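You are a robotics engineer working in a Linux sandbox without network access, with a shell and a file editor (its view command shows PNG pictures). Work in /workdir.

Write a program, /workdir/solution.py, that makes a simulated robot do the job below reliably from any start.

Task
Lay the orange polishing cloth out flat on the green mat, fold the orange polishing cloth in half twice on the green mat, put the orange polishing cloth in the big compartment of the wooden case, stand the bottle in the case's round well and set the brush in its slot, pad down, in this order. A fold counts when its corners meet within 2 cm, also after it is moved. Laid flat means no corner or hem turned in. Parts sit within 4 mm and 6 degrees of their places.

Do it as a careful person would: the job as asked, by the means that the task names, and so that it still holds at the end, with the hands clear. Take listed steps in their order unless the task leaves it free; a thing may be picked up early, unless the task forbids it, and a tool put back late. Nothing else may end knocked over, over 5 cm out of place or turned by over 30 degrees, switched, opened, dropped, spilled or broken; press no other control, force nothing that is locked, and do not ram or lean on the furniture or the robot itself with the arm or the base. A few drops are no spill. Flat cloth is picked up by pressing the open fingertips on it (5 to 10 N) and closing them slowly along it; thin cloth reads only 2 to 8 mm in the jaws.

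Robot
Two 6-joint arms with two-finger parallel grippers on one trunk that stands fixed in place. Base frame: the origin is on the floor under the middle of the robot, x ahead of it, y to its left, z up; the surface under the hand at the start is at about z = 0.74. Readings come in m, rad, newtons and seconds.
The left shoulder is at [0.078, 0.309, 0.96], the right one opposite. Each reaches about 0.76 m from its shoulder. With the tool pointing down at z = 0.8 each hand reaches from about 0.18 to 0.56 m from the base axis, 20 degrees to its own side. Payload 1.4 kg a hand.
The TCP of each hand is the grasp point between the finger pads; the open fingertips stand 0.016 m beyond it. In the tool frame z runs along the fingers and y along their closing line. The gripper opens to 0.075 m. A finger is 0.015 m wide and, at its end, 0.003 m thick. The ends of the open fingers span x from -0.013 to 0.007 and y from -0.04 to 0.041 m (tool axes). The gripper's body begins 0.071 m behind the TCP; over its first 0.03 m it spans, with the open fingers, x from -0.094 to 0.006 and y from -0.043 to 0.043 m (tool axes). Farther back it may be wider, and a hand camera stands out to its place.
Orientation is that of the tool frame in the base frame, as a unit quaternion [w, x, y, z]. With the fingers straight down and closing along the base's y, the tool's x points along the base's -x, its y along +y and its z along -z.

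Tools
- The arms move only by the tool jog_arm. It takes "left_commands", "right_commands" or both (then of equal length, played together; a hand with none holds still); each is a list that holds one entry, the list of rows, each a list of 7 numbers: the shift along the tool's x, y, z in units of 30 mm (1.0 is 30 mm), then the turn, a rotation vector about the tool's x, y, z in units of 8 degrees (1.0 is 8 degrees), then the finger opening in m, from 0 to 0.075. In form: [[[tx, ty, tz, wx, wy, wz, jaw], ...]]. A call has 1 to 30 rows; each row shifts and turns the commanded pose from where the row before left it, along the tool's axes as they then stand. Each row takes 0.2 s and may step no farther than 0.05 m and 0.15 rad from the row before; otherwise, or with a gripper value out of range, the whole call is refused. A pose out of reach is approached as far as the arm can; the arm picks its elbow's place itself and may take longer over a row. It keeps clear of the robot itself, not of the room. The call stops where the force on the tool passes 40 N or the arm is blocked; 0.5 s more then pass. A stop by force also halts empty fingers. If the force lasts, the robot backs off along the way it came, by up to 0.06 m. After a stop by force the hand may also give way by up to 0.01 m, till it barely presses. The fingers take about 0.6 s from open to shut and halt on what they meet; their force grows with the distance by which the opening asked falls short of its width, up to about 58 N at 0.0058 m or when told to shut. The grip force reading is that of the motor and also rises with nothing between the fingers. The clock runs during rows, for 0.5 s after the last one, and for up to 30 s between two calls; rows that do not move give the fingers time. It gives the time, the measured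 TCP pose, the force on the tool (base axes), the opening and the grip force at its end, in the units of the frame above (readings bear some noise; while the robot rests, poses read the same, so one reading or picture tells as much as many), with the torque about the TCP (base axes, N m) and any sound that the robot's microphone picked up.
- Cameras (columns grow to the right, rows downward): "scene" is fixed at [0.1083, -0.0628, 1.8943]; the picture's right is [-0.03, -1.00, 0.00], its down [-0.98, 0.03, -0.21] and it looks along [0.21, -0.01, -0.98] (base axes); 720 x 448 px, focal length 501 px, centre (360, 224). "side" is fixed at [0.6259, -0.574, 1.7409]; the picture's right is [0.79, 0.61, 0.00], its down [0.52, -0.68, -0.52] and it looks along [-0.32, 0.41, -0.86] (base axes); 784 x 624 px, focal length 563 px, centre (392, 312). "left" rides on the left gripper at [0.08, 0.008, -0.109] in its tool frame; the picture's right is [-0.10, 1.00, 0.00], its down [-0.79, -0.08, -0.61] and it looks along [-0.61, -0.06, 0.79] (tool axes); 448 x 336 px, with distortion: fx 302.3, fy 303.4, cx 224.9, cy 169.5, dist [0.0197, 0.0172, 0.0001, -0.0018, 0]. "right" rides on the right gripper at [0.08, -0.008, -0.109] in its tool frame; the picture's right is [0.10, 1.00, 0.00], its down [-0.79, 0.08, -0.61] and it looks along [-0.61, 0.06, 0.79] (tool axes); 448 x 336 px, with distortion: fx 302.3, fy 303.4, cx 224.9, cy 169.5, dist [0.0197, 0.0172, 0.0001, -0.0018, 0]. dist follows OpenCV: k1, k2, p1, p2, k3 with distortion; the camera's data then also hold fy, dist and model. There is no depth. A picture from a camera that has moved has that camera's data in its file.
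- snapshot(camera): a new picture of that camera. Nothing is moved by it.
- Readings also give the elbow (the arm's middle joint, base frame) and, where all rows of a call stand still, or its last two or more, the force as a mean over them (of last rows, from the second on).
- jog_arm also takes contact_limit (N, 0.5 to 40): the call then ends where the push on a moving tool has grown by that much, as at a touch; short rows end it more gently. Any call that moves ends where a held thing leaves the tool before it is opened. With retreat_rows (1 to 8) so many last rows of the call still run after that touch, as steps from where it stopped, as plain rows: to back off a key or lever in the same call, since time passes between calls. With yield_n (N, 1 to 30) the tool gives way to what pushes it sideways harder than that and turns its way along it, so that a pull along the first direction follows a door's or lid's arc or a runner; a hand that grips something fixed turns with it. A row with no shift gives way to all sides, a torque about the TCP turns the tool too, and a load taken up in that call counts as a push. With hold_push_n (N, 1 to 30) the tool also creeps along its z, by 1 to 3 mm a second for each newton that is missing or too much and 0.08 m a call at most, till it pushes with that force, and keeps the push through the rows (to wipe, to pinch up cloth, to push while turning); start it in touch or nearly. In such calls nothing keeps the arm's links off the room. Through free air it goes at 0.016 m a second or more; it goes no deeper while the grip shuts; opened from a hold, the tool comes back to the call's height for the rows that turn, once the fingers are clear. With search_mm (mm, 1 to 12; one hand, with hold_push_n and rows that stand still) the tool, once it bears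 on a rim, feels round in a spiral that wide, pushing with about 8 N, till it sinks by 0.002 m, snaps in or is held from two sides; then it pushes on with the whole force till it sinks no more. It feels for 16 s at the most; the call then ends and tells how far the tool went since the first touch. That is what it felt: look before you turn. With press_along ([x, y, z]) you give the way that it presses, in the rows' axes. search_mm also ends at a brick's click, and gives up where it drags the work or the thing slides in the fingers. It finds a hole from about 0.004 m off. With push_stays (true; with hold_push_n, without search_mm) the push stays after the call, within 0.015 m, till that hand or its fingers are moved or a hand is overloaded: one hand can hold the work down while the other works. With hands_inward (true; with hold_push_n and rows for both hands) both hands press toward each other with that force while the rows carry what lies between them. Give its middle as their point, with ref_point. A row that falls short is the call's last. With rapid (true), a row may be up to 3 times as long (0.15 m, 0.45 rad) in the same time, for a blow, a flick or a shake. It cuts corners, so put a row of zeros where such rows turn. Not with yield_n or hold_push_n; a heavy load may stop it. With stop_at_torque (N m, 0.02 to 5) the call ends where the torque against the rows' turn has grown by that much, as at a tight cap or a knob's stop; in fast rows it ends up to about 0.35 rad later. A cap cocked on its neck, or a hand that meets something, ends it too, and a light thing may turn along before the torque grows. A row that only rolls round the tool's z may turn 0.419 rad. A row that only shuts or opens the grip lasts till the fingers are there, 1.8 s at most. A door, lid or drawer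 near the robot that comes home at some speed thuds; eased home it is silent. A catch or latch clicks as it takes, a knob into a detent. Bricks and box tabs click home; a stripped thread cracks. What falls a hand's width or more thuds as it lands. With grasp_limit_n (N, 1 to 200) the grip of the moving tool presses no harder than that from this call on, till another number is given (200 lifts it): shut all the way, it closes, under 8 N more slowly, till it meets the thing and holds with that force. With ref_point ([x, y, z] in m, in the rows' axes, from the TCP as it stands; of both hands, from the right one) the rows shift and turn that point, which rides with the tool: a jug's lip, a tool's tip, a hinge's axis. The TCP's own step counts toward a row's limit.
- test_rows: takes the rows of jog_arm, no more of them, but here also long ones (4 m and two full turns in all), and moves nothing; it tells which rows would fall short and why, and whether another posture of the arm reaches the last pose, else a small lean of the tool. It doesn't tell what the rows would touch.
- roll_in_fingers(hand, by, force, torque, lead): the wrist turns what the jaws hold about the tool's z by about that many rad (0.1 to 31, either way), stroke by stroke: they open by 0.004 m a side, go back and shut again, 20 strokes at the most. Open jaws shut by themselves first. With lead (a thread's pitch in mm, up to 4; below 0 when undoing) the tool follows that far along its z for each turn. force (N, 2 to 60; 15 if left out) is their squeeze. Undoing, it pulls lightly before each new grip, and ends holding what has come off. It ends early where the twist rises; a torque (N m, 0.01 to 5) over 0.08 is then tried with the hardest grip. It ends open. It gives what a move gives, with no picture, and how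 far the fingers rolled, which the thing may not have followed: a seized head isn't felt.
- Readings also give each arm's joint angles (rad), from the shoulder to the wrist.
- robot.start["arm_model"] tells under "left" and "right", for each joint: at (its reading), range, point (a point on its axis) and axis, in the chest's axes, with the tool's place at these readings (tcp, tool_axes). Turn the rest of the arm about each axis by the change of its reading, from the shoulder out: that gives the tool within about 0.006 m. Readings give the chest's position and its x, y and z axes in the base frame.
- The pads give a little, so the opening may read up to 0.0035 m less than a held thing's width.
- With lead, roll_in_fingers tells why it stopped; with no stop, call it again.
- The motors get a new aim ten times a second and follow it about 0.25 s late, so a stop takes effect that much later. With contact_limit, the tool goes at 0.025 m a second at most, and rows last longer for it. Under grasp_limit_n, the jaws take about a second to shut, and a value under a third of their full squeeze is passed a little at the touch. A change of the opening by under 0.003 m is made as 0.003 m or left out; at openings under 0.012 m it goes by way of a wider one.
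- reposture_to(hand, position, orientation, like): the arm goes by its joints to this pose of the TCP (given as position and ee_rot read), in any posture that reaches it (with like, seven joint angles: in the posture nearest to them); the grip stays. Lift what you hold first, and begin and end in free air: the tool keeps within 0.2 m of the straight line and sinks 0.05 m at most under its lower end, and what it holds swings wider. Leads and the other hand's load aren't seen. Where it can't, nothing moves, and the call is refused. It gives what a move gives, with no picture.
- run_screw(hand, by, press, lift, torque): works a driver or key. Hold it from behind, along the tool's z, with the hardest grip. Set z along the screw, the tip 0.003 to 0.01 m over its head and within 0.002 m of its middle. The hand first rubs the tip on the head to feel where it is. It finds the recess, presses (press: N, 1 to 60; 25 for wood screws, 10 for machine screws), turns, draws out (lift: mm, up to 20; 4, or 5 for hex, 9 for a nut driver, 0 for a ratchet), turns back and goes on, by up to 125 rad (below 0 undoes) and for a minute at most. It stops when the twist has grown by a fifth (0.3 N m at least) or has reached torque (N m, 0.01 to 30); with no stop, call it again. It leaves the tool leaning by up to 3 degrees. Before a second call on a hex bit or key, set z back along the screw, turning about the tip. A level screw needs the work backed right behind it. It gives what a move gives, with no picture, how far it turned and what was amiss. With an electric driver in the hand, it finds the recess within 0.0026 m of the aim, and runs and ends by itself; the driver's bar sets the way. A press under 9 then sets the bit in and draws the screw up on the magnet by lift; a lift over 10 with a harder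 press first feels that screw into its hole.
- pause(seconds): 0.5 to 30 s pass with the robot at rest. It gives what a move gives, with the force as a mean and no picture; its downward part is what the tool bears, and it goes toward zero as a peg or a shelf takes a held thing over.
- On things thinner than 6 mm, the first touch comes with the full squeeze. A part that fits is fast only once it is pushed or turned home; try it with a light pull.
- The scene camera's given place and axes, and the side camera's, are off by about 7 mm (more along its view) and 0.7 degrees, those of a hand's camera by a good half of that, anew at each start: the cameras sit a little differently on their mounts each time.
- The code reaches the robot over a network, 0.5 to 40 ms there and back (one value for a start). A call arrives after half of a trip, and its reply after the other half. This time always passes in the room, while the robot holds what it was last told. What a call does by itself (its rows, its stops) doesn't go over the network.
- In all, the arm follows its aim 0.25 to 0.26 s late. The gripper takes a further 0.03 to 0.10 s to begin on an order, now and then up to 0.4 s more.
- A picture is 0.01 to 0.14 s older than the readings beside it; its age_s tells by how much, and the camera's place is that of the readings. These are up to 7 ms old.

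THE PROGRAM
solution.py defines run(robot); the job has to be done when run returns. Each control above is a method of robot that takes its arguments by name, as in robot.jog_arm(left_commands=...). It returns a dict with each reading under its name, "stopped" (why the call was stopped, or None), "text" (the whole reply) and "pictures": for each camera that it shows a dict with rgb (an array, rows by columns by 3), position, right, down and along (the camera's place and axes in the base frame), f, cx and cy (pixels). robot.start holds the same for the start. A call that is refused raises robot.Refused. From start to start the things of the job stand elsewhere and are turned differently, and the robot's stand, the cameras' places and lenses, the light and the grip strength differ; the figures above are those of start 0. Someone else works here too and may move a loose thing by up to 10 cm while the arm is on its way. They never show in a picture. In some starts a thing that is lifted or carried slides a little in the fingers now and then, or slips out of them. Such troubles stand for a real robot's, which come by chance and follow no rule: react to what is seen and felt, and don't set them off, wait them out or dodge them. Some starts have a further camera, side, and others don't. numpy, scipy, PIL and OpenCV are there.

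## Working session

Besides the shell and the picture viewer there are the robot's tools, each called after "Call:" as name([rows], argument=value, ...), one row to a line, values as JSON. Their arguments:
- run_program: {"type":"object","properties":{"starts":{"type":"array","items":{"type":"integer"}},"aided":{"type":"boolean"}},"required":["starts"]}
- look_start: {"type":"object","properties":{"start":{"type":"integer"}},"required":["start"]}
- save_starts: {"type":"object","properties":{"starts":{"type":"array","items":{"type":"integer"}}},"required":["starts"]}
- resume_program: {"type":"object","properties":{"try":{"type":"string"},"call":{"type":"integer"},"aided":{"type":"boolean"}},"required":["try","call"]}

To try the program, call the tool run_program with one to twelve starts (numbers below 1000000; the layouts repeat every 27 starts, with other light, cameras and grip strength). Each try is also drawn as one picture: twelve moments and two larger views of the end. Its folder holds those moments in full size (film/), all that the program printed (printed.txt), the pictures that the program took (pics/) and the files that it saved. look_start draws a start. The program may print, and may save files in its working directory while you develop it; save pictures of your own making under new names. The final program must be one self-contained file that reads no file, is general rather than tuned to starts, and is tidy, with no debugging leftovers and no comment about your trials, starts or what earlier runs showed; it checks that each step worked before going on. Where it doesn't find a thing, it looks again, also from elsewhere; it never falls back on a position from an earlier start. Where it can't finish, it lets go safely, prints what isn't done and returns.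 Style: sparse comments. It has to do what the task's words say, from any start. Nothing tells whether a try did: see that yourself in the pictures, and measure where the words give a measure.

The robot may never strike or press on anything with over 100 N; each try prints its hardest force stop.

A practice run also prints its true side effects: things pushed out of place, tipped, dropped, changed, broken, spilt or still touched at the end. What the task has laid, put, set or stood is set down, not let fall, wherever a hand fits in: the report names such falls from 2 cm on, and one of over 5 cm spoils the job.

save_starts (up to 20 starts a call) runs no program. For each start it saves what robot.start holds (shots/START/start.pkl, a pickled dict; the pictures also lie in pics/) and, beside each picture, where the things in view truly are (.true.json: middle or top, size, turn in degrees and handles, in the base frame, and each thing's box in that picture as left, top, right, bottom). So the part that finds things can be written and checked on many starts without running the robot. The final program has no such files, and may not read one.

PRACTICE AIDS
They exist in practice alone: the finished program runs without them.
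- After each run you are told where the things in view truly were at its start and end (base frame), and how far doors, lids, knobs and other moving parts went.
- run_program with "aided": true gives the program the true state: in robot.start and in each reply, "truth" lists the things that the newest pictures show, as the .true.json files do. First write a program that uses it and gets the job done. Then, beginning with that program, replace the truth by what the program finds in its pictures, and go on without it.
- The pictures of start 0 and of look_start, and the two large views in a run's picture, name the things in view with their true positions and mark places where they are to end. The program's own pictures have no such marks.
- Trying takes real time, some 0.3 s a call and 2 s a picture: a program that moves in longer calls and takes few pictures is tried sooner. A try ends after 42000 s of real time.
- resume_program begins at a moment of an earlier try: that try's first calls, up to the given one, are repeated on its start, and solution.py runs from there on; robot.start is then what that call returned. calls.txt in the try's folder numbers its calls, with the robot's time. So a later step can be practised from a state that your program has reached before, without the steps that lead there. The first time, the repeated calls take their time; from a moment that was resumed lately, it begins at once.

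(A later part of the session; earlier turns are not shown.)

```bash
cd /workdir && cat src/d_spread.py src/h_run.py src/dev.py; cat tools/dry0.py tools/dry3.py; cat src/exp57.py
```

```text
# ---------------------------------------------------------------- spreading the cloth

HEM = 0.008
ONE_LAYER = 0.0025


def survey(rig, arms=()):
    views = rig.overview() + [rig.look(arm) for arm in arms]
    shape = Shape(views, Grid(rig.mat.point(0, -0.1), 0.48, 0.0015), rig.obstacles)
    keep(rig, 'survey', views)  # DEV
    return shape


def search(rig):
    """Looks for the cloth with the fixed cameras, then with each hand; None if the left hand has fetched it."""
    spots = ((rig.right, (0, -0.3)), (rig.right, (-0.15, -0.1)), (rig.right, (0.15, -0.4)), (rig.left, (-0.15, 0.1)),
             (rig.left, (0.15, 0.2)), (rig.left, (0, 0.5)))
    shape = survey(rig)
    if shape.area < 0.003 and fetch(rig):
        return None
    for arm, spot in spots:
        if shape.area > 0.001:
            return shape
        xy = rig.mat.point(*spot)
        shape = Shape([inspect(rig, arm, at(xy), 0.25)], Grid(xy, 0.3, 0.0015), rig.obstacles)
        rig.park()
    raise Failed("the cloth is not to be seen")


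def lane(rig):
    """Where across the mat both arms work best."""
    return np.clip(-rig.mat.centre[1], -0.035, 0.035)


def inside(xy, inward, closing, gap):
    """The spot nearest to a corner at which both open fingertips stand on the cloth."""
    sides = [way(heading(inward) + turn) for turn in (-np.pi / 4, np.pi / 4)]
    return xy + sum(u * (HEM + 0.003 * abs(cross(u, closing)) + gap / 2 * abs(u @ closing)) for u in sides)


def closer(rig, arm, xy, inward, within=0.015):
    """The corner near `xy` as the hand's camera shows it, or None if there is no cloth there."""
    view = rig.look(arm)
    close = Shape([view], Grid(xy, 0.09, 0.0007), rig.obstacles)
    keep(rig, 'close', [view], xy=xy, corner=True)  # DEV
    if close.area < 0.001 or np.linalg.norm(close.ring - xy, axis=1).min() > 0.04:
        return None
    for c in close.corners:
        if norm(c.xy - xy) < within and c.known > 0.5 and c.blunt < 0.01:
            return c.xy, c.inward
    return close.ring[np.argmin(np.linalg.norm(close.ring - xy, axis=1))], inward


def take(rig, corners, gap=GAP, slack=0.7, single=False):
    """Each arm pinches its corner (xy, inward, turn), the ridge being turned from the corner's middle line."""
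    depth = dict.fromkeys(corners, 0.0)

    def places(arms):
        found = {}
        for arm in arms:
            xy, inward, turn = corners[arm]
            xy, ridge = xy + depth[arm] * inward, heading(inward) + turn
            R = pinch_tool(rig, arm, inside(xy, inward, way(ridge + np.pi / 2), gap), ridge, slack,
                           0.3 * (len(corners) - 1))
            if R is None:
                print('   no tool', arm.side, mm(xy - rig.mat.centre))  # DEV
                return None
            found[arm] = inside(xy, inward, R[:2, 1], gap), R
            arm.body = wrap(heading(inward) - facing(R))
        return found

    corners = dict(corners)
    for attempt in range(3):
        arms = [arm for arm in corners if not arm.holding]
        plan = places(arms)
        if plan is None or not hover(rig, {arm: ((xy + corners[arm][0]) / 2, R) for arm, (xy, R) in plan.items()}, gap):
            return False
        for arm in arms:
            seen = closer(rig, arm, *corners[arm][:2])
            if seen is None:
                print('   not there')  # DEV
                return False
            corners[arm] = (*seen, corners[arm][2])
        plan = places(arms)
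        if plan is None:
            return False
        if pinch(rig, plan, gap) is None:
            return False
        for arm in arms: d = np.linalg.norm(_data[-1]['own'][:, :2] - corners[arm][0], axis=1); print('   take', arm.side, mm(corners[arm][0] - rig.mat.centre), 'c%d miss %d' % (d.argmin(), 1000 * d.min()), 'body %.1f tilt %.2f gap %d' % (arm.body, np.arccos(-plan[arm][1][2, 2]), gap * 1000), 'w %d' % (arm.width * 1e4))  # DEV
        again = [arm for arm in arms if not arm.holding or single and attempt < 2 and arm.width > ONE_LAYER]
        if not again:
            return True
        gap = min(gap + 0.01 * any(not arm.holding for arm in again), 0.06)
        for arm in again:
            depth[arm] += 0.02 * bool(arm.holding)
        let_go(rig, again, gap)
    return False


def release(rig, arms):
    let_go(rig, arms)
    rig.park(*arms)


def put_down(rig):
    """Lowers whatever cloth the hands hold to the mat before they let go."""
    arms = [arm for arm in rig.arms if arm.holding]
    if arms:
        middle = np.mean([tip(arm)[:2] for arm in arms], 0)
        shift = rig.mat.point(*np.clip(rig.mat.local(middle), (-0.08, -0.3), (0.1, 0.08))) - middle
        carry(rig, {arm: [[*(tip(arm)[:2] + shift), height, facing(arm.aim[1])] for height in (tip(arm)[2], 0.015)]
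                    for arm in arms})
    release(rig, rig.arms)


def trail(rig, arm, length):
    """Lets the cloth hang from one hand and draws it out on the table, its tail towards the other arm."""
    mat, s = rig.mat, arm.sign
    start = mat.point(-0.09, -0.12 * s + (s < 0) * 0.03)
    start[1] = np.clip(start[1], -0.18, 0.06)
    along = unit([np.interp(mat.centre[0], (0.5, 0.575), (0.42, 0.42 if s > 0 else 0.1)), 0.9 * s])
    yaw = heading(-along) - arm.body
    carry(rig, {arm: [[*(tip(arm)[:2] + start) / 2, 0.28, yaw], [*start, 0.35, yaw]]}, rest=2)
    carry(rig, {arm: [[*(start + along * 0.12), length - 0.04, yaw],
                      [*(start + along * (length + 0.07)), 0.035 + 0.015 * s, yaw]]}, speed=0.15, least=0.45, skew=0.6)


def sweep(rig, span, path, inward, **options):
    """Takes both hands abreast through waypoints (x on the mat, height)."""
    paths = {arm: [[*rig.mat.point(x, lane(rig) + arm.sign * span / 2), height, -arm.sign * inward - arm.body]
                   for x, height in path] for arm in rig.arms}

    def room(leaning):
        return min(apart({arm: reach(rig, arm, w[:2], w[2], w[3], *leaning) for arm, w in zip(paths, stop)})
                   for stop in zip(*paths.values()))

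    leanings = (0.4, 0), (0.45, 0.4), (0.5, 0.8), (0.7, 0.4), (0.8, 0.8)
    least, skew = next((leaning for leaning in leanings if room(leaning) > 0.025), None) or max(leanings, key=room)
    carry(rig, paths, least=least, skew=skew, **options)


def between(rig):
    return norm((tip(rig.left) - tip(rig.right))[:2])


def hang(rig, span, x, inward):
    sweep(rig, min(between(rig), span), [(0.0, 0.22)], inward)
    sweep(rig, span, [(x, 0.225)], inward, rest=2)
    say(rig, '  hang %.3f of %.3f' % (between(rig), span))  # DEV


def lay_away(rig, inward):
    """Draws the cloth down on the mat away from the robot, which brings its lowest corners to the front."""
    span = between(rig) + 0.012
    hang(rig, span, -0.14, inward)
    sweep(rig, span, [(-0.05, 0.165), (0.085, 0.015)], inward, speed=0.15)


def lay_flat(rig):
    """Draws the cloth towards the robot till its near hem hangs over the table's edge, where it falls open."""
    span, inward = min(between(rig) + 0.02, 0.238), np.pi / 4
    hang(rig, span, 0.12, inward)
    sweep(rig, span, [(0.02, 0.165), (-0.08, 0.08)], inward, speed=0.15)
    sweep(rig, span, [(-0.12, 0.05), (rig.edge, 0.04), (rig.edge - 0.01, 0.015)], inward, speed=0.15)
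    shape = survey(rig, rig.arms)
    lying = ~shape.bare & (np.abs(rig.mat.local(shape.grid.xy) - (rig.edge + 0.14, lane(rig))) < (0.06, 0.17)).all(-1)
    say(rig, '  lying %d' % (1e4 * lying.sum() * shape.grid.step ** 2))  # DEV
    if lying.sum() * shape.grid.step ** 2 < 0.012:
        lay_away(rig, inward)
    release(rig, rig.arms)


def draw_up(rig, shape):
    """Drags the cloth by its far corners from the table's edge to the middle of the mat."""
    corners = shape.box()[0]
    half = np.array([SIDE, min(norm(corners[1, 1] - corners[1, -1]) + 0.008, SIDE)]) / 2
    if half[1] > 0.08:
        drag_corners(rig, corners, half, (1, 1), (1, -1))
    return survey(rig)


def corner_goal(rig, half, key):
    centre = np.interp(rig.mat.centre[0], (0.53, 0.57), (-0.007, -0.015)), lane(rig)
    return rig.mat.point(*(centre + (half + 0.002) * np.array(key)))


def drag_corners(rig, corners, half, *keys):
    stroke(rig, {arm: (corners[key] - 0.014 * np.array(key), corner_goal(rig, half, key) - 0.014 * np.array(key), 3.0)
                 for arm, key in zip(rig.arms, keys)})


def first_hold(rig, shape, tried):
    for c, arm in product(shape.corners, (rig.right, rig.left)):
        fresh = all(norm(c.xy - xy) > 0.015 for xy in tried)
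        if fresh and c.known > 0.5 and pinch_tool(rig, arm, c.xy + 0.03 * c.inward, heading(c.inward)) is not None:
            tried.append(c.xy)
            return take(rig, {arm: (c.xy, c.inward, 0)}, 0.042)
    tried.clear()
    return False


def take_tail(rig, holder):
    """The free hand takes the corner that is farthest from the other one's hold."""
    length = 0.27
    for _ in range(3):
        trail(rig, holder, length)
        shape, grip = survey(rig), tip(holder)[:2]
        must(shape.area > 0.001, "the cloth is hidden")
        far = np.linalg.norm(shape.ring - grip, axis=1)
        say(rig, 'trail %s far %.3f' % (holder.side, far.max()))  # DEV
        tails = [(c.xy, c.inward) for c in shape.corners if norm(c.xy - grip) > far.max() - 0.03]
        xy, inward = tails[0] if tails else (shape.ring[np.argmax(far)], shape.inward[np.argmax(far)])
        if take(rig, {rig.other(holder): (xy, inward, 0)}, 0.04):
            return True
        release(rig, [rig.other(holder)])
        length = np.clip(far.max() - 0.015, 0.19, 0.3)
    return False


def open_out(rig, holder):
    """From any hold to the farthest corner, from there to a neighbouring one; then lays the cloth down by these two."""
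    if not take_tail(rig, holder):
        return put_down(rig)
    lay_away(rig, np.pi / 2)
    holder, free = rig.other(holder), holder
    let_go(rig, [free])
    peer(rig, free, rig.mat.point(0, lane(rig)))
    shape, grip = survey(rig, [free]), tip(holder)[:2]
    say(rig, 'folded')  # DEV
    print('   corners', [(mm(c.xy - rig.mat.centre), mm(norm(c.xy - grip)), round(float(c.cost), 1), round(float(max(u @ unit(grip - c.xy) for u in c.sides)), 2), 'T' if np.linalg.norm(own(rig)[:, :2] - c.xy, axis=1).min() < 0.01 else '') for c in shape.corners[:3]])  # DEV
    c = next((c for c in shape.corners if 0.14 < norm(c.xy - grip) < 0.26 and c.xy[0] < grip[0] - 0.07), None)
    if c and take(rig, {free: (c.xy, c.inward, np.pi / 4 * np.sign(cross(c.inward, grip - c.xy)))}, single=True):
        lay_flat(rig)


def peer(rig, arm, xy):
    """Turns the hand's camera on this place from the arm's own side, clear of the other hand."""
    for tilt in (0.0, 0.15, 0.3, 0.45):
        R = tool(arm.bearing(xy) - 0.5 * arm.sign, tilt)
        pose = at(xy) - R @ (arm.lens + 0.33 * unit([-0.6, 0, 0.8])), R
        if arm.margin(pose) > 0.05 and clear(rig, pose) and apart({arm: pose, rig.other(arm): rig.other(arm).aim}) > 0.04:
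            return rig.swing({arm: pose})
    return rig.park(arm)


def stretch(rig, shape):
    """Drags the corners, two opposite ones at a time, to where those of the flat cloth belong."""
    done, misfits = None, []
    for _ in range(4):
        misfits.append(shape.misfit(FLAT)[2])
        corners, _ = shape.box()
        moves = {key: corner_goal(rig, SIDE / 2, key) - xy for key, xy in corners.items()}
        say(rig, '  stretch misfit %d moves %d' % (1000 * shape.misfit(FLAT, 0.004)[2], 1000 * max(map(norm, moves.values()))))  # DEV
        if done and is_flat(rig, shape) or len(misfits) > 2 and misfits[-1] > 0.6 * misfits[-3]:
            break
        done = -done if done else max((1, -1), key=lambda k: moves[-k, 1] @ [-k, 1] + moves[k, -1] @ [k, -1])
        drag_corners(rig, corners, SIDE / 2, (-done, 1), (done, -1))
        shape = survey(rig)
        must(shape.area > 0.5 * SIDE ** 2, "the cloth has been rumpled")
    return shape


def is_flat(rig, shape):
    centre, yaw, misfit = shape.misfit(FLAT, 0.004)
    return (misfit < 0.0065 and abs(yaw - rig.mat.yaw) < 0.12 and abs(rig.mat.local(centre)[1] - lane(rig)) < 0.02
            and (np.abs(rig.mat.local(shape.ring)) < MAT_HALF).all())


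def relay(rig, shape):
    """Takes a half spread cloth by its near edge and lays it anew."""
    corners, _ = shape.box()
    ahead = heading(corners[-1, 1] - corners[-1, -1]) - np.pi / 2
    say(rig, 'relay')  # DEV
    taken = take(rig, {arm: (corners[-1, arm.sign], way(ahead - arm.sign * np.pi / 4), -arm.sign * np.pi / 4)
                       for arm in rig.arms}, slack=0.6)
    if taken:
        lay_flat(rig)
    return taken


def spread(rig):
    tried, relays, trails = [], 0, 0
    for _ in range(60):
        try:
            holder = next((arm for arm in rig.arms if arm.holding), None)
            if holder and trails < 3:
                release(rig, [rig.other(holder)])
                relays, trails = 0, trails + 1
                open_out(rig, holder)
                continue
            put_down(rig)
            trails, shape = 0, search(rig)
            if shape is None:
                continue
            local = rig.mat.local(shape.ring)
            if local[:, 0].min() < rig.edge + 0.008 and np.abs(local[:, 1]).max() < 0.25:
                say(rig, 'over1')  # DEV
                shape = draw_up(rig, shape)
                must(shape.area > 0.001, "the cloth is hidden")
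            say(rig, 'free area %.2f stray %d' % (shape.area / SIDE ** 2, 1000 * shape.box()[1]))  # DEV
            if shape.area > 0.88 * SIDE ** 2 and shape.box()[1] < 0.02:
                shape = stretch(rig, shape)
            if is_flat(rig, shape):
                return shape
            if shape.area > 0.6 * SIDE ** 2 and relays < 2 + 2 * (shape.area > 0.92 * SIDE ** 2):
                relays += 1 if relay(rig, shape) else 2
            else:
                first_hold(rig, shape, tried)
        except Setback as setback:
            print("Trying again:", setback)
    raise Failed("the cloth would not lie flat")


# ---------------------------------------------------------------- the job

def job(rig):
    """Yields what is still to be done, before each step."""
    yield "the cloth, the bottle and the brush"
    rig.calibrate()
    locate_case(rig)
    say(rig, 'cal')  # DEV
    fold_and_pack(rig)
    yield "the bottle and the brush"
    stow(rig, Bottle)
    yield "the brush"
    stow(rig, Brush)
    yield "the bottle"
    if not is_stowed(rig, Bottle):
        stow(rig, Bottle)
    yield "the cloth"
    must(is_packed(rig), "it no longer lies folded in the case")


def run(robot):
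    rig, left_over = Rig(robot), None
    try:
        for left_over in job(rig):
            pass
        print("The cloth, the bottle and the brush are in the case.")
    except (Failed, robot.Refused) as trouble:
        print("Not put away: %s (%s)." % (left_over, trouble))
        put_down(rig)
    rig.park()


# ---- DEV
import pickle, base64, time as _time
np.set_printoptions(precision=3, suppress=True, linewidth=170)
import builtins
def print(*a, **k):
    with open('log.txt', 'a') as f: builtins.print(*a, file=f, **k)
LIMIT = 600
class Spy:
    def __init__(s, robot):
        s.r = robot; s.start = robot.start; s.Refused = robot.Refused; s.truth = {}; s.n = 0; s.t = 0
        s.note(robot.start)
    def note(s, r):
        for x in r.get('truth', []): s.truth[x['name']] = x
        s.t = r.get('time', s.t)
    def __getattr__(s, k):
        def f(**kw):
            if s.t > LIMIT: raise Failed('dev limit')
            r = getattr(s.r, k)(**kw); s.n += 1; s.note(r)
            if k == 'jog_arm':
                for l in r['text'].split('\n'):
                    if 'out of reach' in l: print('   !', s.n, l[:170])
                if r['stopped'] and 'contact_limit' not in kw: print('   ! stopped', s.n, r['stopped'])
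            return r
        return f
def tru(rig, P):
    P = np.array(P, float); m = np.array(rig.robot.truth['green mat']['top'])
    P[..., :2] = (P[..., :2] - m[:2]) @ rig.mat.R[:2, :2].T + rig.mat.centre
    return P
def own(rig): return tru(rig, rig.robot.truth['orange polishing cloth']['own_corners'])
def mm(v): return np.round(np.asarray(v) * 1000).astype(int).tolist()
_states = {}
def checkpoint(rig, **extra):
    _states[rig.robot.n] = dict(mat=(rig.mat.centre, rig.mat.yaw), fixed=rig.fixed, wood=rig.wood, obstacles=rig.obstacles, case=rig.case and (rig.case.p, rig.case.R), extra=extra, truth=dict(rig.robot.truth),
        arms=[(a.error, a.command, a.jaw, a.holding, a.body) for a in rig.arms])
    pickle.dump(_states, open('state.pkl', 'wb'))
def say(rig, what, look=False, **extra):
    if look: keep(rig, what, rig.overview()[::-1])
    checkpoint(rig, **extra)
    t = rig.robot.truth.get('orange polishing cloth')
    if t is None or what in ('over', 'stowed', 'cal'): print('[%d %.0fs] %s' % (rig.robot.n, rig.robot.t, what)); return
    print('[%d %.0fs] %s open %.2f top %d' % (rig.robot.n, rig.robot.t, what, t['lies_open'], 1000 * (t['top_z'] - TABLE)),
          str(mm(own(rig) - at(rig.mat.centre))).replace(' ', ''), 'w', mm([a.width * 10 for a in rig.arms]))
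    if t['top_z'] < 0.7: raise Failed('fell')
def begin(robot):
    rig = Rig(Spy(robot))
    if RESUME:
        now = np.r_[rig.left.reading[0], rig.right.reading[0]]
        def off(z):
            a, b = z[1]['truth'].get('orange polishing cloth'), rig.robot.truth.get('orange polishing cloth')
            return norm(np.r_[z[1]['arms'][0][1][0], z[1]['arms'][1][1][0]] - now) + (norm(np.array(a['own_corners']) - b['own_corners']) if b else 0)
        n, s = min(pickle.loads(base64.b64decode(RESUME)), key=off)
        if 'orange polishing cloth' not in rig.robot.truth:
            rig.robot.snapshot(camera='scene'); n, s = min(pickle.loads(base64.b64decode(RESUME)), key=off); n += 1
        rig.mat = Mat(*s['mat']); rig.fixed = s['fixed']; rig.robot.n = n
        rig.robot.truth = {**s['truth'], **rig.robot.truth}
        for a, z in zip(rig.arms, s['arms']): a.error, a.command, a.jaw, a.holding, a.body = z
        rig.wood, rig.obstacles = s['wood'], s['obstacles']
        rig.extra = s['extra']; rig.edge = -0.185
        if s.get('case'): rig.case = Case(*s['case'])
    else:
        rig.calibrate(); say(rig, 'cal')
    return rig
real_run = run
def spreadof(rig):
    c = own(rig); return '%d/%d' % (mm(np.linalg.norm(c[:, None, :2] - c[:, :2], axis=2).max()), mm(np.linalg.norm(c[:, None] - c, axis=2).max()))
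def run(robot):
    try: main(robot)
    except Exception:
        import traceback; print('EXC', traceback.format_exc().strip().split('\n')[-1], [(f.name, f.lineno) for f in traceback.extract_tb(__import__('sys').exc_info()[2])][1:-2])
_data = []; _moved = []
def keep(rig, label, views, **extra):
    t = rig.robot.truth.get('orange polishing cloth')
    _data.append(dict(label=label, n=rig.robot.n, views=[dict(v.__dict__) for v in views], mat=(rig.mat.centre, rig.mat.yaw), own=own(rig) if t else None,
                      truth=dict(rig.robot.truth), tips=[tip(a) if a.holding else None for a in rig.arms], **extra))
    pickle.dump(_data[-1], open('d%03d.pkl' % len(_data), 'wb'))
def tell(rig, what, thing, view=None):
    name = {'Bottle': 'cleaner bottle', 'Brush': 'record brush', 'Case': 'wooden case'}[type(thing).__name__]
    t = rig.robot.truth.get(name)
    if view is not None: keep(rig, what, [view], thing=(type(thing).__name__, thing.p, thing.R))
    if t is None: print('  [%d] %s %s' % (rig.robot.n, what, name), mm(thing.p), 's%.2f' % thing.score); return
    c = thing.p + thing.R[:, 2] * {'Bottle': 0.049, 'Brush': 0.015, 'Case': 0.018}[type(thing).__name__]
    T = tru(rig, t['centre'])
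    cs = rig.robot.truth.get('wooden case')
    print('  [%d] %-9s %-6s err %s s%.2f tilt %.1f/%s yaw %.1f/%s' % (rig.robot.n, what, name.split()[-1], np.round((c - T) * 1000, 1), thing.score, np.degrees(np.arccos(min(1, thing.R[2, 2]))), t['tilt'],
          np.degrees(heading(thing.R[:, 0]) - rig.mat.yaw), t['yaw'] + 90), 'in case', mm(np.array(t['centre']) - [*cs['centre'][:2], TABLE]) if cs else '')
def shot(rig, arm, label): keep(rig, label, [rig.look(arm)])
def all3(rig, label, third='side'):
    for cam in (rig.left, rig.right, third if third in rig.fixed else 'scene'): shot(rig, cam, label)
def closeups(rig, what):
    rig.park(); views = rig.overview()[::-1]
    c = at(tru(rig, rig.robot.truth['orange polishing cloth']['centre']))
    keep(rig, what, views + [inspect(rig, rig.left, c, 0.17)])
    rig.park(); say(rig, what)
import sys,pickle,numpy as np,re
src=''.join(open(f'/workdir/src/{p}.py').read() for p in 'a_core b_hands c_see d_spread e_fold f_things g_stow'.split())
exec(src)
import builtins
notes=[]; V=1
def print(*a): notes.append(' '.join(map(str,a)).strip()) if 'offs' not in a[0] else 0
def all3(*a): pass
def shot(*a): pass
def mm(v): return np.round(np.asarray(v)*1000).astype(int).tolist()
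last=[]
def keep(*a,**k): pass
def unmoved(*a): return True
def must(ok,what=''):
    if not ok: notes.append('MUST '+what)
start=pickle.load(open('/workdir/shots/0/start.pkl','rb'))
class RB: pass
rb=RB(); rb.start=start
MATS=[(0.475,-0.155),(0.525,-0.155),(0.525,-0.005),(0.475,0.045),(0.475,-0.105),(0.425,-0.055),(0.525,-0.105),(0.475,-0.005),(0.525,-0.055),(0.475,-0.055),(0.425,-0.105),(0.425,-0.005),(0.575,-0.055)]
log=[]; cur=[]; full={}
def say(rig,what,*a,**k):
    if cur:
        c=np.array(cur); full[what]=c; log.append((what,c[:,0].min(),c[:,1].min(),c[:,2].min(),c[:,3].min())); cur.clear()
class Dry(Rig):
    def look(s,c): pass
    def send(s,plan,**o):
        for i in range(max(map(len,plan.values()))):
            for a,st in plan.items():
                a.command,a.jaw=st[min(i,len(st)-1)]; a.reading=a.command; a.width=max(a.jaw,0.002)
            cur.append([*(a.joints(a.command)[1] if a in plan else 9 for a in s.arms),apart({a:a.aim for a in s.arms}),min(clear(s,raised(a.aim,0.006+max(0,-(a.aim[0]+a.aim[1]@POINT)[2]+TABLE))) for a in s.arms)])
        return True
class Sh:
    def __init__(s,c,yaw,size):
        s.c,s.yaw=np.array(c),yaw; last.append(s); h=np.array(size)/2
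        t=np.linspace(-1,1,30); s.ring=s.c+np.vstack([np.c_[t*h[0],0*t+k*h[1]] for k in(1,-1)]+[np.c_[0*t+k*h[0],t*h[1]] for k in (1,-1)])@rot([0,0,yaw])[:2,:2].T
    def box(s): return {k:s.c+rot([0,0,s.yaw])[:2,:2]@(np.array(k)*0.125) for k in product((1,-1),repeat=2)},0
    def misfit(s,size): return s.c,s.yaw,0.003
def setup(m):
    rig=Dry(rb); rig.mat=Mat(np.array(m),0.0); rig.case=Case(at(np.array(m)+[-0.04,0.323]))
    rig.obstacles=[(np.array(m)+[-0.04,0.365],np.array([0.0975,0.1675]),0.035)]
    rig.park(); cur.clear(); log.clear(); notes.clear()
    return rig
exec(open('/workdir/tools/dry0.py').read())
def Shape(*a,**k): return last[-1]
def checkpoint(*a): pass
def own(r): return np.zeros((4,3))
rb.n=0
class Sh(Sh):
    def __init__(s,c,yaw,size): super().__init__(c,yaw,size); s.size=np.array(size)
    def box(s): return {k:s.c+rot([0,0,s.yaw])[:2,:2]@(np.array(k)*s.size/2) for k in ((1, 1), (-1, 1), (-1, -1), (1, -1))},0
for m in MATS:
    rig=setup(np.array(m)); rig.edge=-0.185
    fold_once(rig,Sh(corner_goal(rig,0,(0,0)),0,FLAT)); say(rig,'e1'); release(rig,rig.arms); cur.clear()
    turn_strip(rig,Sh(rig.mat.point(np.clip(0.54-m[0],-0.025,0.03)-0.045,lane(rig)),0,STRIP[::-1])); say(rig,'tu'); release(rig,rig.arms); say(rig,'re')
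    fold_twice(rig,Sh(strip_goal(rig),0,STRIP)); say(rig,'e2'); c=tip(rig.left)[:2]-0.09*way(TURN); release(rig,rig.arms); cur.clear()
    pack(rig,Sh(c,TURN,SQUARE)); say(rig,'pk')
    builtins.print(m,' '.join('%s %.2f%s%s%s'%(w.strip()[:2],min(a,b),'LR'[int(b<a)] if min(a,b)<0.1 else '','/%d'%(1000*c) if c<0.04 else '','' if d else '!') for w,a,b,c,d in log),[n for n in notes if 'MUST' in n])
GP, LE2, LE3 = 0.036, 1.0, 0.7
def spreadof(rig):
    c = own(rig); return '%d/%d' % (mm(np.linalg.norm(c[:, None, :2] - c[:, :2], axis=2).max()), mm(np.linalg.norm(c[:, None] - c, axis=2).max()))
def main(robot):
    global LIMIT
    LIMIT = 3000
    rig = begin(robot)
    locate_case(rig); rig.park()
    shape = survey(rig)
    if shape.fits(FLAT, 0.02):
        shape = advance(rig, fold_once, shape, FLAT)
    if shape.fits(STRIP, 0.02):
        shape = advance(rig, fold_twice, shape, STRIP)
        print('SPREAD', spreadof(rig))
    if shape.fits(SQUARE, 0.02):
        shape = advance(rig, tidy, shape, SQUARE)
        print('SPREAD', spreadof(rig))
    if shape.fits(SQUARE, 0.02):
        advance(rig, pack, shape, SQUARE)
        say(rig, 'PACKED %s %s' % (is_packed(rig), spreadof(rig)))
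```

```bash
cd /workdir && diff src_bak_128/e_fold.py src/e_fold.py | grep '^<' | cut -c3- | head -190; cat tools/flat.txt tools/strip.txt tools/square.txt; ls runs | tail -30
```

```text
PSI, CY, CD = 0.05, -0.16, -0.09  # DEV
    span, middle = between(rig) + 0.006, (tip(rig.left) + tip(rig.right))[:2] / 2
    def go(path, **options):
        must(rig.move({arm: [reach(rig, arm, xy + arm.sign * span / 2 * way(turn + np.pi / 2), height, turn - arm.body,
                                   least, skew * (turn - yaw)) for xy, height, turn in path]
                       for arm, least, skew in ((rig.left, CL, SK), (rig.right, 0.2, SR))}, **options))

    handy = np.array([0.47, np.interp(mat.centre[0], (0.515, 0.575), (-0.145, -0.04))])
    crease = mat.point(*np.clip(mat.local(handy), (-0.025, -0.075), (0.008, 0.015)))
    turn = mat.yaw + np.pi / 2 + PSI
    go([(middle, 0.06, yaw), (middle, 0.135, yaw)], speed=0.1)
    go([(middle + (crease + 0.18 * way(turn) - middle) * t, 0.135, yaw + (turn - yaw) * t)
        for t in np.linspace(0, 1, 17)[1:]], speed=0.15, rest=4)
    arc = (0.165, 0.105), (0.11, 0.09), (0.06, 0.06), (0.025, 0.03), (0, 0.008)
    go([(crease + s * way(turn), height, turn) for s, height in arc], speed=0.1, rest=1)
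    go([(crease - s * way(turn), height, turn) for s, height in ((0.035, 0.01), (0.04, 0.05))], speed=0.08)
    for arm in rig.arms:
        back_off(rig, [arm])
        rig.park(arm)
    lead(rig, tip(left)[:2], yaw, 0.4, [(0, 0.08, 0)])
    lay_square(rig, 0.4, 0.0)
def lead(rig, origin, tail, tilt, path, speed=0.1, rest=0):
    """Takes the left hand, a crease in its jaws, through (distance towards `tail`, height, lean)."""
    arm, poses = rig.left, []
    extras = sorted(product(np.arange(0, 0.45, 0.05), repeat=2), key=sum)
    for s, height, lean in path:
        options = [tipped(origin + s * way(tail), height, tool(tail - np.pi / 2, tilt + a, lean + b)) for a, b in extras]
        poses.append(next((pose for pose in options if arm.margin(pose) > 0.1), None) or max(options, key=arm.margin))
    must(rig.move({arm: poses}, speed=speed, rest=rest))
def lay_square(rig, tilt, extra):
    """The hems brush the mat for a stretch before the layers come to lie on each other, so none is left slack."""
    tail = mat.yaw + 0.5
    end = mat.point(np.clip(0.41 - mat.centre[0], -0.055, -0.03), np.clip(-mat.centre[1], 0.0, 0.06)) - 0.046 * way(tail)
    lead(rig, end, tail, tilt, [(0.22, 0.135 + extra, 0)], rest=2)
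    lead(rig, end, tail, tilt, [(0.21, 0.115 + extra, 0), (0.16, 0.085 + extra, 0.1), (0.1, 0.075 + extra, 0.4),
                                (0.065, 0.052 + extra / 2, 0.7), (0.035, 0.03, LE2), (0, 0.018, LE2)], rest=1)
    lead(rig, end, tail, tilt, [(-0.035, 0.03, LE2), (-0.045, 0.07, 0.5)], speed=0.08)
    yaw = rig.mat.yaw + 0.5 + wrap(yaw - rig.mat.yaw - 0.5, np.pi / 2)
    ahead, inner = way(yaw), centre - 0.035 * way(yaw)
        R, toe = tool(yaw - np.pi / 2, tilt, lean), np.array([min(0.005, 0.04 * tilt - 0.003), width / 2, TIP])
    tilt = max(np.arange(0, 0.55, 0.05), key=lambda t: min(0.12, *(arm.margin(closing(w, t)[0]) for w in (gap, 0.006))))
    must(hover(rig, {arm: (inner, tool(yaw - np.pi / 2, tilt))}, gap))
    inner = rim(Shape([view], Grid(inner, 0.06, 0.0005), height=0.006), centre, -ahead) + (gap - 0.008) * ahead
    lead(rig, tip(arm)[:2], yaw, tilt, [(0.005, 0.03, 0.3), (0.04, 0.08, 0), (0.08, 0.125, 0), (0.08, 0.16, 0)])
def tidy(rig, shape):
    lay_square(rig, take_crease(rig, shape), 0.012)


    bay, tail = rig.case.point(BAY), heading(rig.case.R[:, 1])
    lead(rig, bay, tail, tilt, [(0.11, 0.16, 0), (0.11, 0.13, 0)], speed=0.15, rest=2)
    lead(rig, bay, tail, tilt, [(0.075, 0.105, 0.1), (0.03, 0.075, 0.4), (-0.005, 0.05, 0.7), (-0.03, 0.03, LE3),
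                                (-0.046, 0.022, LE3)], rest=1)
    lead(rig, bay, tail, tilt, [(-0.058, 0.03, LE3), (-0.078, 0.052, LE3), (-0.078, 0.1, 0.5)], speed=0.08)
@036_start8:144 @038_start17:113 @038_start0:97 @038_start11:135 @038_start14:158
@088_start11:163 @089_start8:172 @090_start14:186 @077_start0:120 @072_start17:136
@103_start11:193 @104_start8:202 @105_start0:150
113_start11
114_start8
115_start14
116_start17
117_start11
118_start17
119_start0
120_start11
121_start0
122_start11
123_start0
124_start1
124_start12
124_start16
124_start2
124_start20
124_start21
124_start5
124_start9
125_start5
126_start20
127_start5
128_start0
128_start1
128_start10
128_start20
128_start21
128_start3
128_start5
128_start8
```

```bash
cd /workdir && grep -n "joints(" src/[a-h]_*.py | cut -c1-170; grep -n "clear(" src/[a-h]_*.py | cut -c1-150; grep -n "^BAY\|^FLOOR\|^RIM\|^WELL\|^SLOT\|BAY =\|RIM" src/f_things.py | head; for r in runs/128_*; do echo $r $(grep -B1 "^   tool left" $r/log.txt | grep -o "^\[[0-9]* " | tr -d '[\n'); done; grep -n "pinch missed" -B6 runs/128_start21/log.txt | head -40 | cut -c1-200
```

```text
src/a_core.py:203:    def joints(self, pose):
src/a_core.py:238:        q = self.joints(pose)[0]
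src/a_core.py:250:        rough = self.joints(pose)[1]
src/a_core.py:251:        return self.joints(self.nominal(pose))[1] if -0.3 < rough < 0.35 else rough
src/a_core.py:263:        q = self.joints(self.nominal(pose))[0]
src/a_core.py:296:                _, o, a = self.true_chain(self.joints(view.reading)[0])
src/a_core.py:530:        spans = {arm: (arm.joints(arm.command)[0], arm.joints(arm.nominal(pose))[0]) for arm, pose in goals.items()}
src/a_core.py:577:            q, margin = arm.joints((p, R))
src/b_hands.py:48:        pivots = arm.chain(arm.joints((p, R))[0])[1]
src/b_hands.py:32:def clear(rig, pose):
src/b_hands.py:66:        margin = arm.margin(pose) if clear(rig, pose) else -9
src/b_hands.py:106:            if (arm.margin(low) > margin and arm.margin(tipped(xy, 0.03, R)) > margin - 0.02 and clear(rig, low)
src/b_hands.py:119:        if arm.margin(poses[arm]) < 0.02 or not clear(rig, poses[arm]):
src/d_spread.py:200:    tried.clear()
src/d_spread.py:243:        if arm.margin(pose) > 0.05 and clear(rig, pose) and apart({arm: pose, rig.other(arm): rig.other(arm).aim}) > 0.04:
src/e_fold.py:53:        pose = next((pose for pose in poses if clear(rig, pose)), poses[0])
src/e_fold.py:148:    tilt = next((t for t in np.arange(0.6, 0.3, -0.02) if clear(rig, tipped(hem, 0, tool(yaw - np.pi / 2, t)))), 0.3)
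src/g_stow.py:11:        if arm.margin(pose) > 0.1 and clear(rig, pose):
5:TRAY, FLOOR, FRAME, RIM = 0.005, 0.010, 0.0205, 0.031
6:WELL, SLOT, BAY = np.array([0.0555, -0.0855]), np.array([-0.0275, -0.0855]), np.array([0.0, 0.03])
101:        bay, floor = (segments(frame((0.083, 0.083), z, BAY)) for z in (RIM, FLOOR))
102:        top, foot = (segments(frame((0.091, 0.121), z)) for z in (RIM, TRAY))
103:        small = frame((0.083, 0.0275), RIM, (0, WELL[1])), frame((0.049, 0.016), FRAME, SLOT), circle(0.0177, RIM, WELL)
109:    name, handle, gap, mouth = "bottle", 0.058, OPEN, RIM
runs/128_start0 107 283
runs/128_start1 107
runs/128_start10 196 492
runs/128_start20 266
runs/128_start21 164 477 509 541 573 605
runs/128_start3 136
runs/128_start5 236
runs/128_start8 137 446
103-[470 858s] free area 1.02 stray 12 open 0.98 top 18 [[124,152,5],[-127,158,11],[-129,-77,18],[112,-93,1]] w [0, 0]
104-[470 858s]   stretch misfit 5 moves 17 open 0.98 top 18 [[124,152,5],[-127,158,11],[-129,-77,18],[112,-93,1]] w [0, 0]
105-[477 870s]   stretch misfit 5 moves 13 open 0.98 top 16 [[114,158,6],[-131,156,12],[-138,-83,16],[107,-91,1]] w [0, 0]
106-   tool left -1.31 0.45
107-   tool right -1.46 0.00
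108-   unmoved 459
109:  setback fold_once the pinch missed the cloth
--
113-[502 905s] free area 0.98 stray 14 open 0.94 top 17 [[146,136,5],[-96,169,12],[-135,-62,17],[100,-100,1]] w [248, 248]
114-[502 905s]   stretch misfit 9 moves 46 open 0.94 top 17 [[146,136,5],[-96,169,12],[-135,-62,17],[100,-100,1]] w [248, 248]
115-[509 918s]   stretch misfit 4 moves 14 open 0.99 top 16 [[119,159,5],[-133,157,11],[-130,-84,16],[115,-95,1]] w [0, 0]
116-   tool left -1.27 0.45
117-   tool right -1.57 0.15
118-   unmoved 420
119:  setback fold_once the pinch missed the cloth
--
123-[534 959s] free area 0.99 stray 11 open 0.95 top 17 [[148,143,4],[-95,168,12],[-123,-69,17],[113,-98,1]] w [248, 248]
124-[534 959s]   stretch misfit 7 moves 49 open 0.95 top 17 [[148,143,4],[-95,168,12],[-123,-69,17],[113,-98,1]] w [248, 248]
125-[541 972s]   stretch misfit 4 moves 12 open 0.99 top 17 [[119,157,5],[-133,155,11],[-131,-85,17],[113,-96,1]] w [0, 0]
126-   tool left -1.28 0.45
127-   tool right -1.58 0.05
128-   unmoved 434
129:  setback fold_once the pinch missed the cloth
--
133-[566 1012s] free area 0.99 stray 12 open 0.96 top 17 [[147,138,4],[-96,166,12],[-129,-70,17],[108,-101,1]] w [248, 248]
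134-[566 1012s]   stretch misfit 6 moves 39 open 0.96 top 17 [[147,138,4],[-96,166,12],[-129,-70,17],[108,-101,1]] w [248, 248]
135-[573 1026s]   stretch misfit 4 moves 17 open 1.00 top 16 [[128,154,5],[-126,167,9],[-130,-78,16],[114,-98,1]] w [0, 0]
136-   tool left -1.09 0.45
137-   tool right -1.59 0.15
138-   unmoved 369
139:  setback fold_once the pinch missed the cloth
```

```bash
cd /workdir && ls runs/128_start21 | grep -v '^d[0-9]' ; sed -n '478,492p' runs/128_start21/calls.txt | cut -c1-260; sed -n 1,30p runs/128_start21/log.txt | cut -c1-170
```

```text
calls.txt
film.png
log.txt
moved.pkl
printed.txt
solution.py
state.pkl
478 874.3 s jog_arm
479 874.3 s snapshot
480 874.5 s snapshot
481 875.9 s jog_arm
482 877.3 s jog_arm
483 880.5 s jog_arm
484 882.8 s jog_arm
485 883.6 s jog_arm
486 884.4 s jog_arm
487 891.4 s jog_arm
488 892.5 s jog_arm
489 893.9 s jog_arm
490 895.0 s jog_arm
491 898.4 s jog_arm
492 898.4 s snapshot
[41 43s] cal
[45 62s] free area 0.24 stray 52 open 0.26 top 51 [[-92,-168,1],[-90,-254,1],[-19,-360,1],[-39,-237,1]] w [248, 248]
   take right [-20, -362] c2 miss 2 body -3.1 tilt 0.05 gap 42 w 20
[57 87s] trail right far 0.228 open 0.38 top 34 [[-43,2,1],[-140,-49,1],[-42,-144,1],[-36,-139,1]] w [248, 20]
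   take left [-38, 6] c0 miss 6 body -2.4 tilt 0.65 gap 40 w 16
[65 112s]   hang 0.199 of 0.207 open 0.19 top 237 [[-120,158,134],[-183,141,109],[-122,-74,121],[-122,-69,118]] w [16, 20]
[72 122s] folded open 0.50 top 39 [[12,165,1],[-49,136,5],[28,-67,5],[21,-73,1]] w [16, 252]
   corners [([105, -77], 212, 1.3, 0.99, ''), ([-49, 135], 134, 4.3, 0.95, 'T'), ([93, 155], 23, 9.3, 0.97, '')]
   take right [-11, -54] c3 miss 37 body -0.6 tilt 0.65 gap 46 w 23
[80 138s]   hang 0.201 of 0.204 open 0.19 top 244 [[146,148,128],[98,72,109],[108,-75,232],[110,-35,79]] w [16, 24]
[86 142s]   lying 88 open 0.56 top 46 [[-122,197,1],[-132,62,1],[-197,-76,26],[-72,-10,1]] w [16, 24]
[88 147s]   hang 0.208 of 0.211 open 0.20 top 254 [[-158,169,135],[-177,70,137],[-142,-78,234],[-142,-28,75]] w [16, 24]
[96 158s] free area 0.45 stray 20 open 0.46 top 32 [[39,183,25],[5,67,12],[90,-87,14],[-32,-35,19]] w [248, 244]
   take right [113, -92] c2 miss 23 body 2.6 tilt 0.65 gap 42 w 16
[108 180s] trail right far 0.241 open 0.42 top 44 [[3,17,2],[-113,-65,11],[-90,-196,1],[-67,-103,3]] w [248, 16]
   no tool left [3, 18]
[114 190s] trail right far 0.232 open 0.45 top 45 [[-8,51,1],[-133,-14,11],[-86,-160,1],[-68,-49,6]] w [248, 16]
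   take left [-9, 51] c0 miss 0 body -0.7 tilt 0.65 gap 40 w 16
[122 210s]   hang 0.212 of 0.213 open 0.29 top 247 [[-146,152,224],[-188,55,105],[-169,-63,189],[-130,-12,79]] w [16, 16]
   ! 123 left hand out of reach, approached as far as the arm can: row 12 (row 12: the arm is stretched; short by 0.013 m and 0.07 rad)
[129 219s] folded open 0.46 top 37 [[77,155,16],[-33,61,11],[37,-70,4],[-22,-6,1]] w [16, 248]
   corners [([-33, 76], 123, 16.3, 0.98, ''), ([101, -84], 225, 17.4, 0.97, ''), ([88, 161], 26, 18.1, 0.99, '')]
   take right [-43, 51] c1 miss 13 body -0.8 tilt 0.55 gap 46 w 23
[137 243s]   hang 0.160 of 0.160 open 0.23 top 228 [[110,117,211],[101,-49,211],[58,-84,47],[98,109,14]] w [16, 24]
[143 248s]   lying 275 open 0.76 top 32 [[-210,121,19],[-214,-45,18],[-27,-122,15],[14,119,2]] w [16, 24]
[150 256s] over1 open 0.75 top 31 [[-200,133,-27],[-203,-43,-58],[-27,-119,17],[14,119,2]] w [248, 252]
[157 272s] free area 1.02 stray 10 open 0.99 top 17 [[-123,166,10],[-127,-71,10],[106,-85,17],[123,154,3]] w [0, 0]
[157 272s]   stretch misfit 4 moves 19 open 0.99 top 17 [[-123,166,10],[-127,-71,10],[106,-85,17],[123,154,3]] w [0, 0]
[164 285s]   stretch misfit 4 moves 10 open 0.99 top 17 [[-134,165,9],[-134,-76,11],[101,-82,17],[112,160,3]] w [0, 0]
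   tool left -1.28 0.45
```

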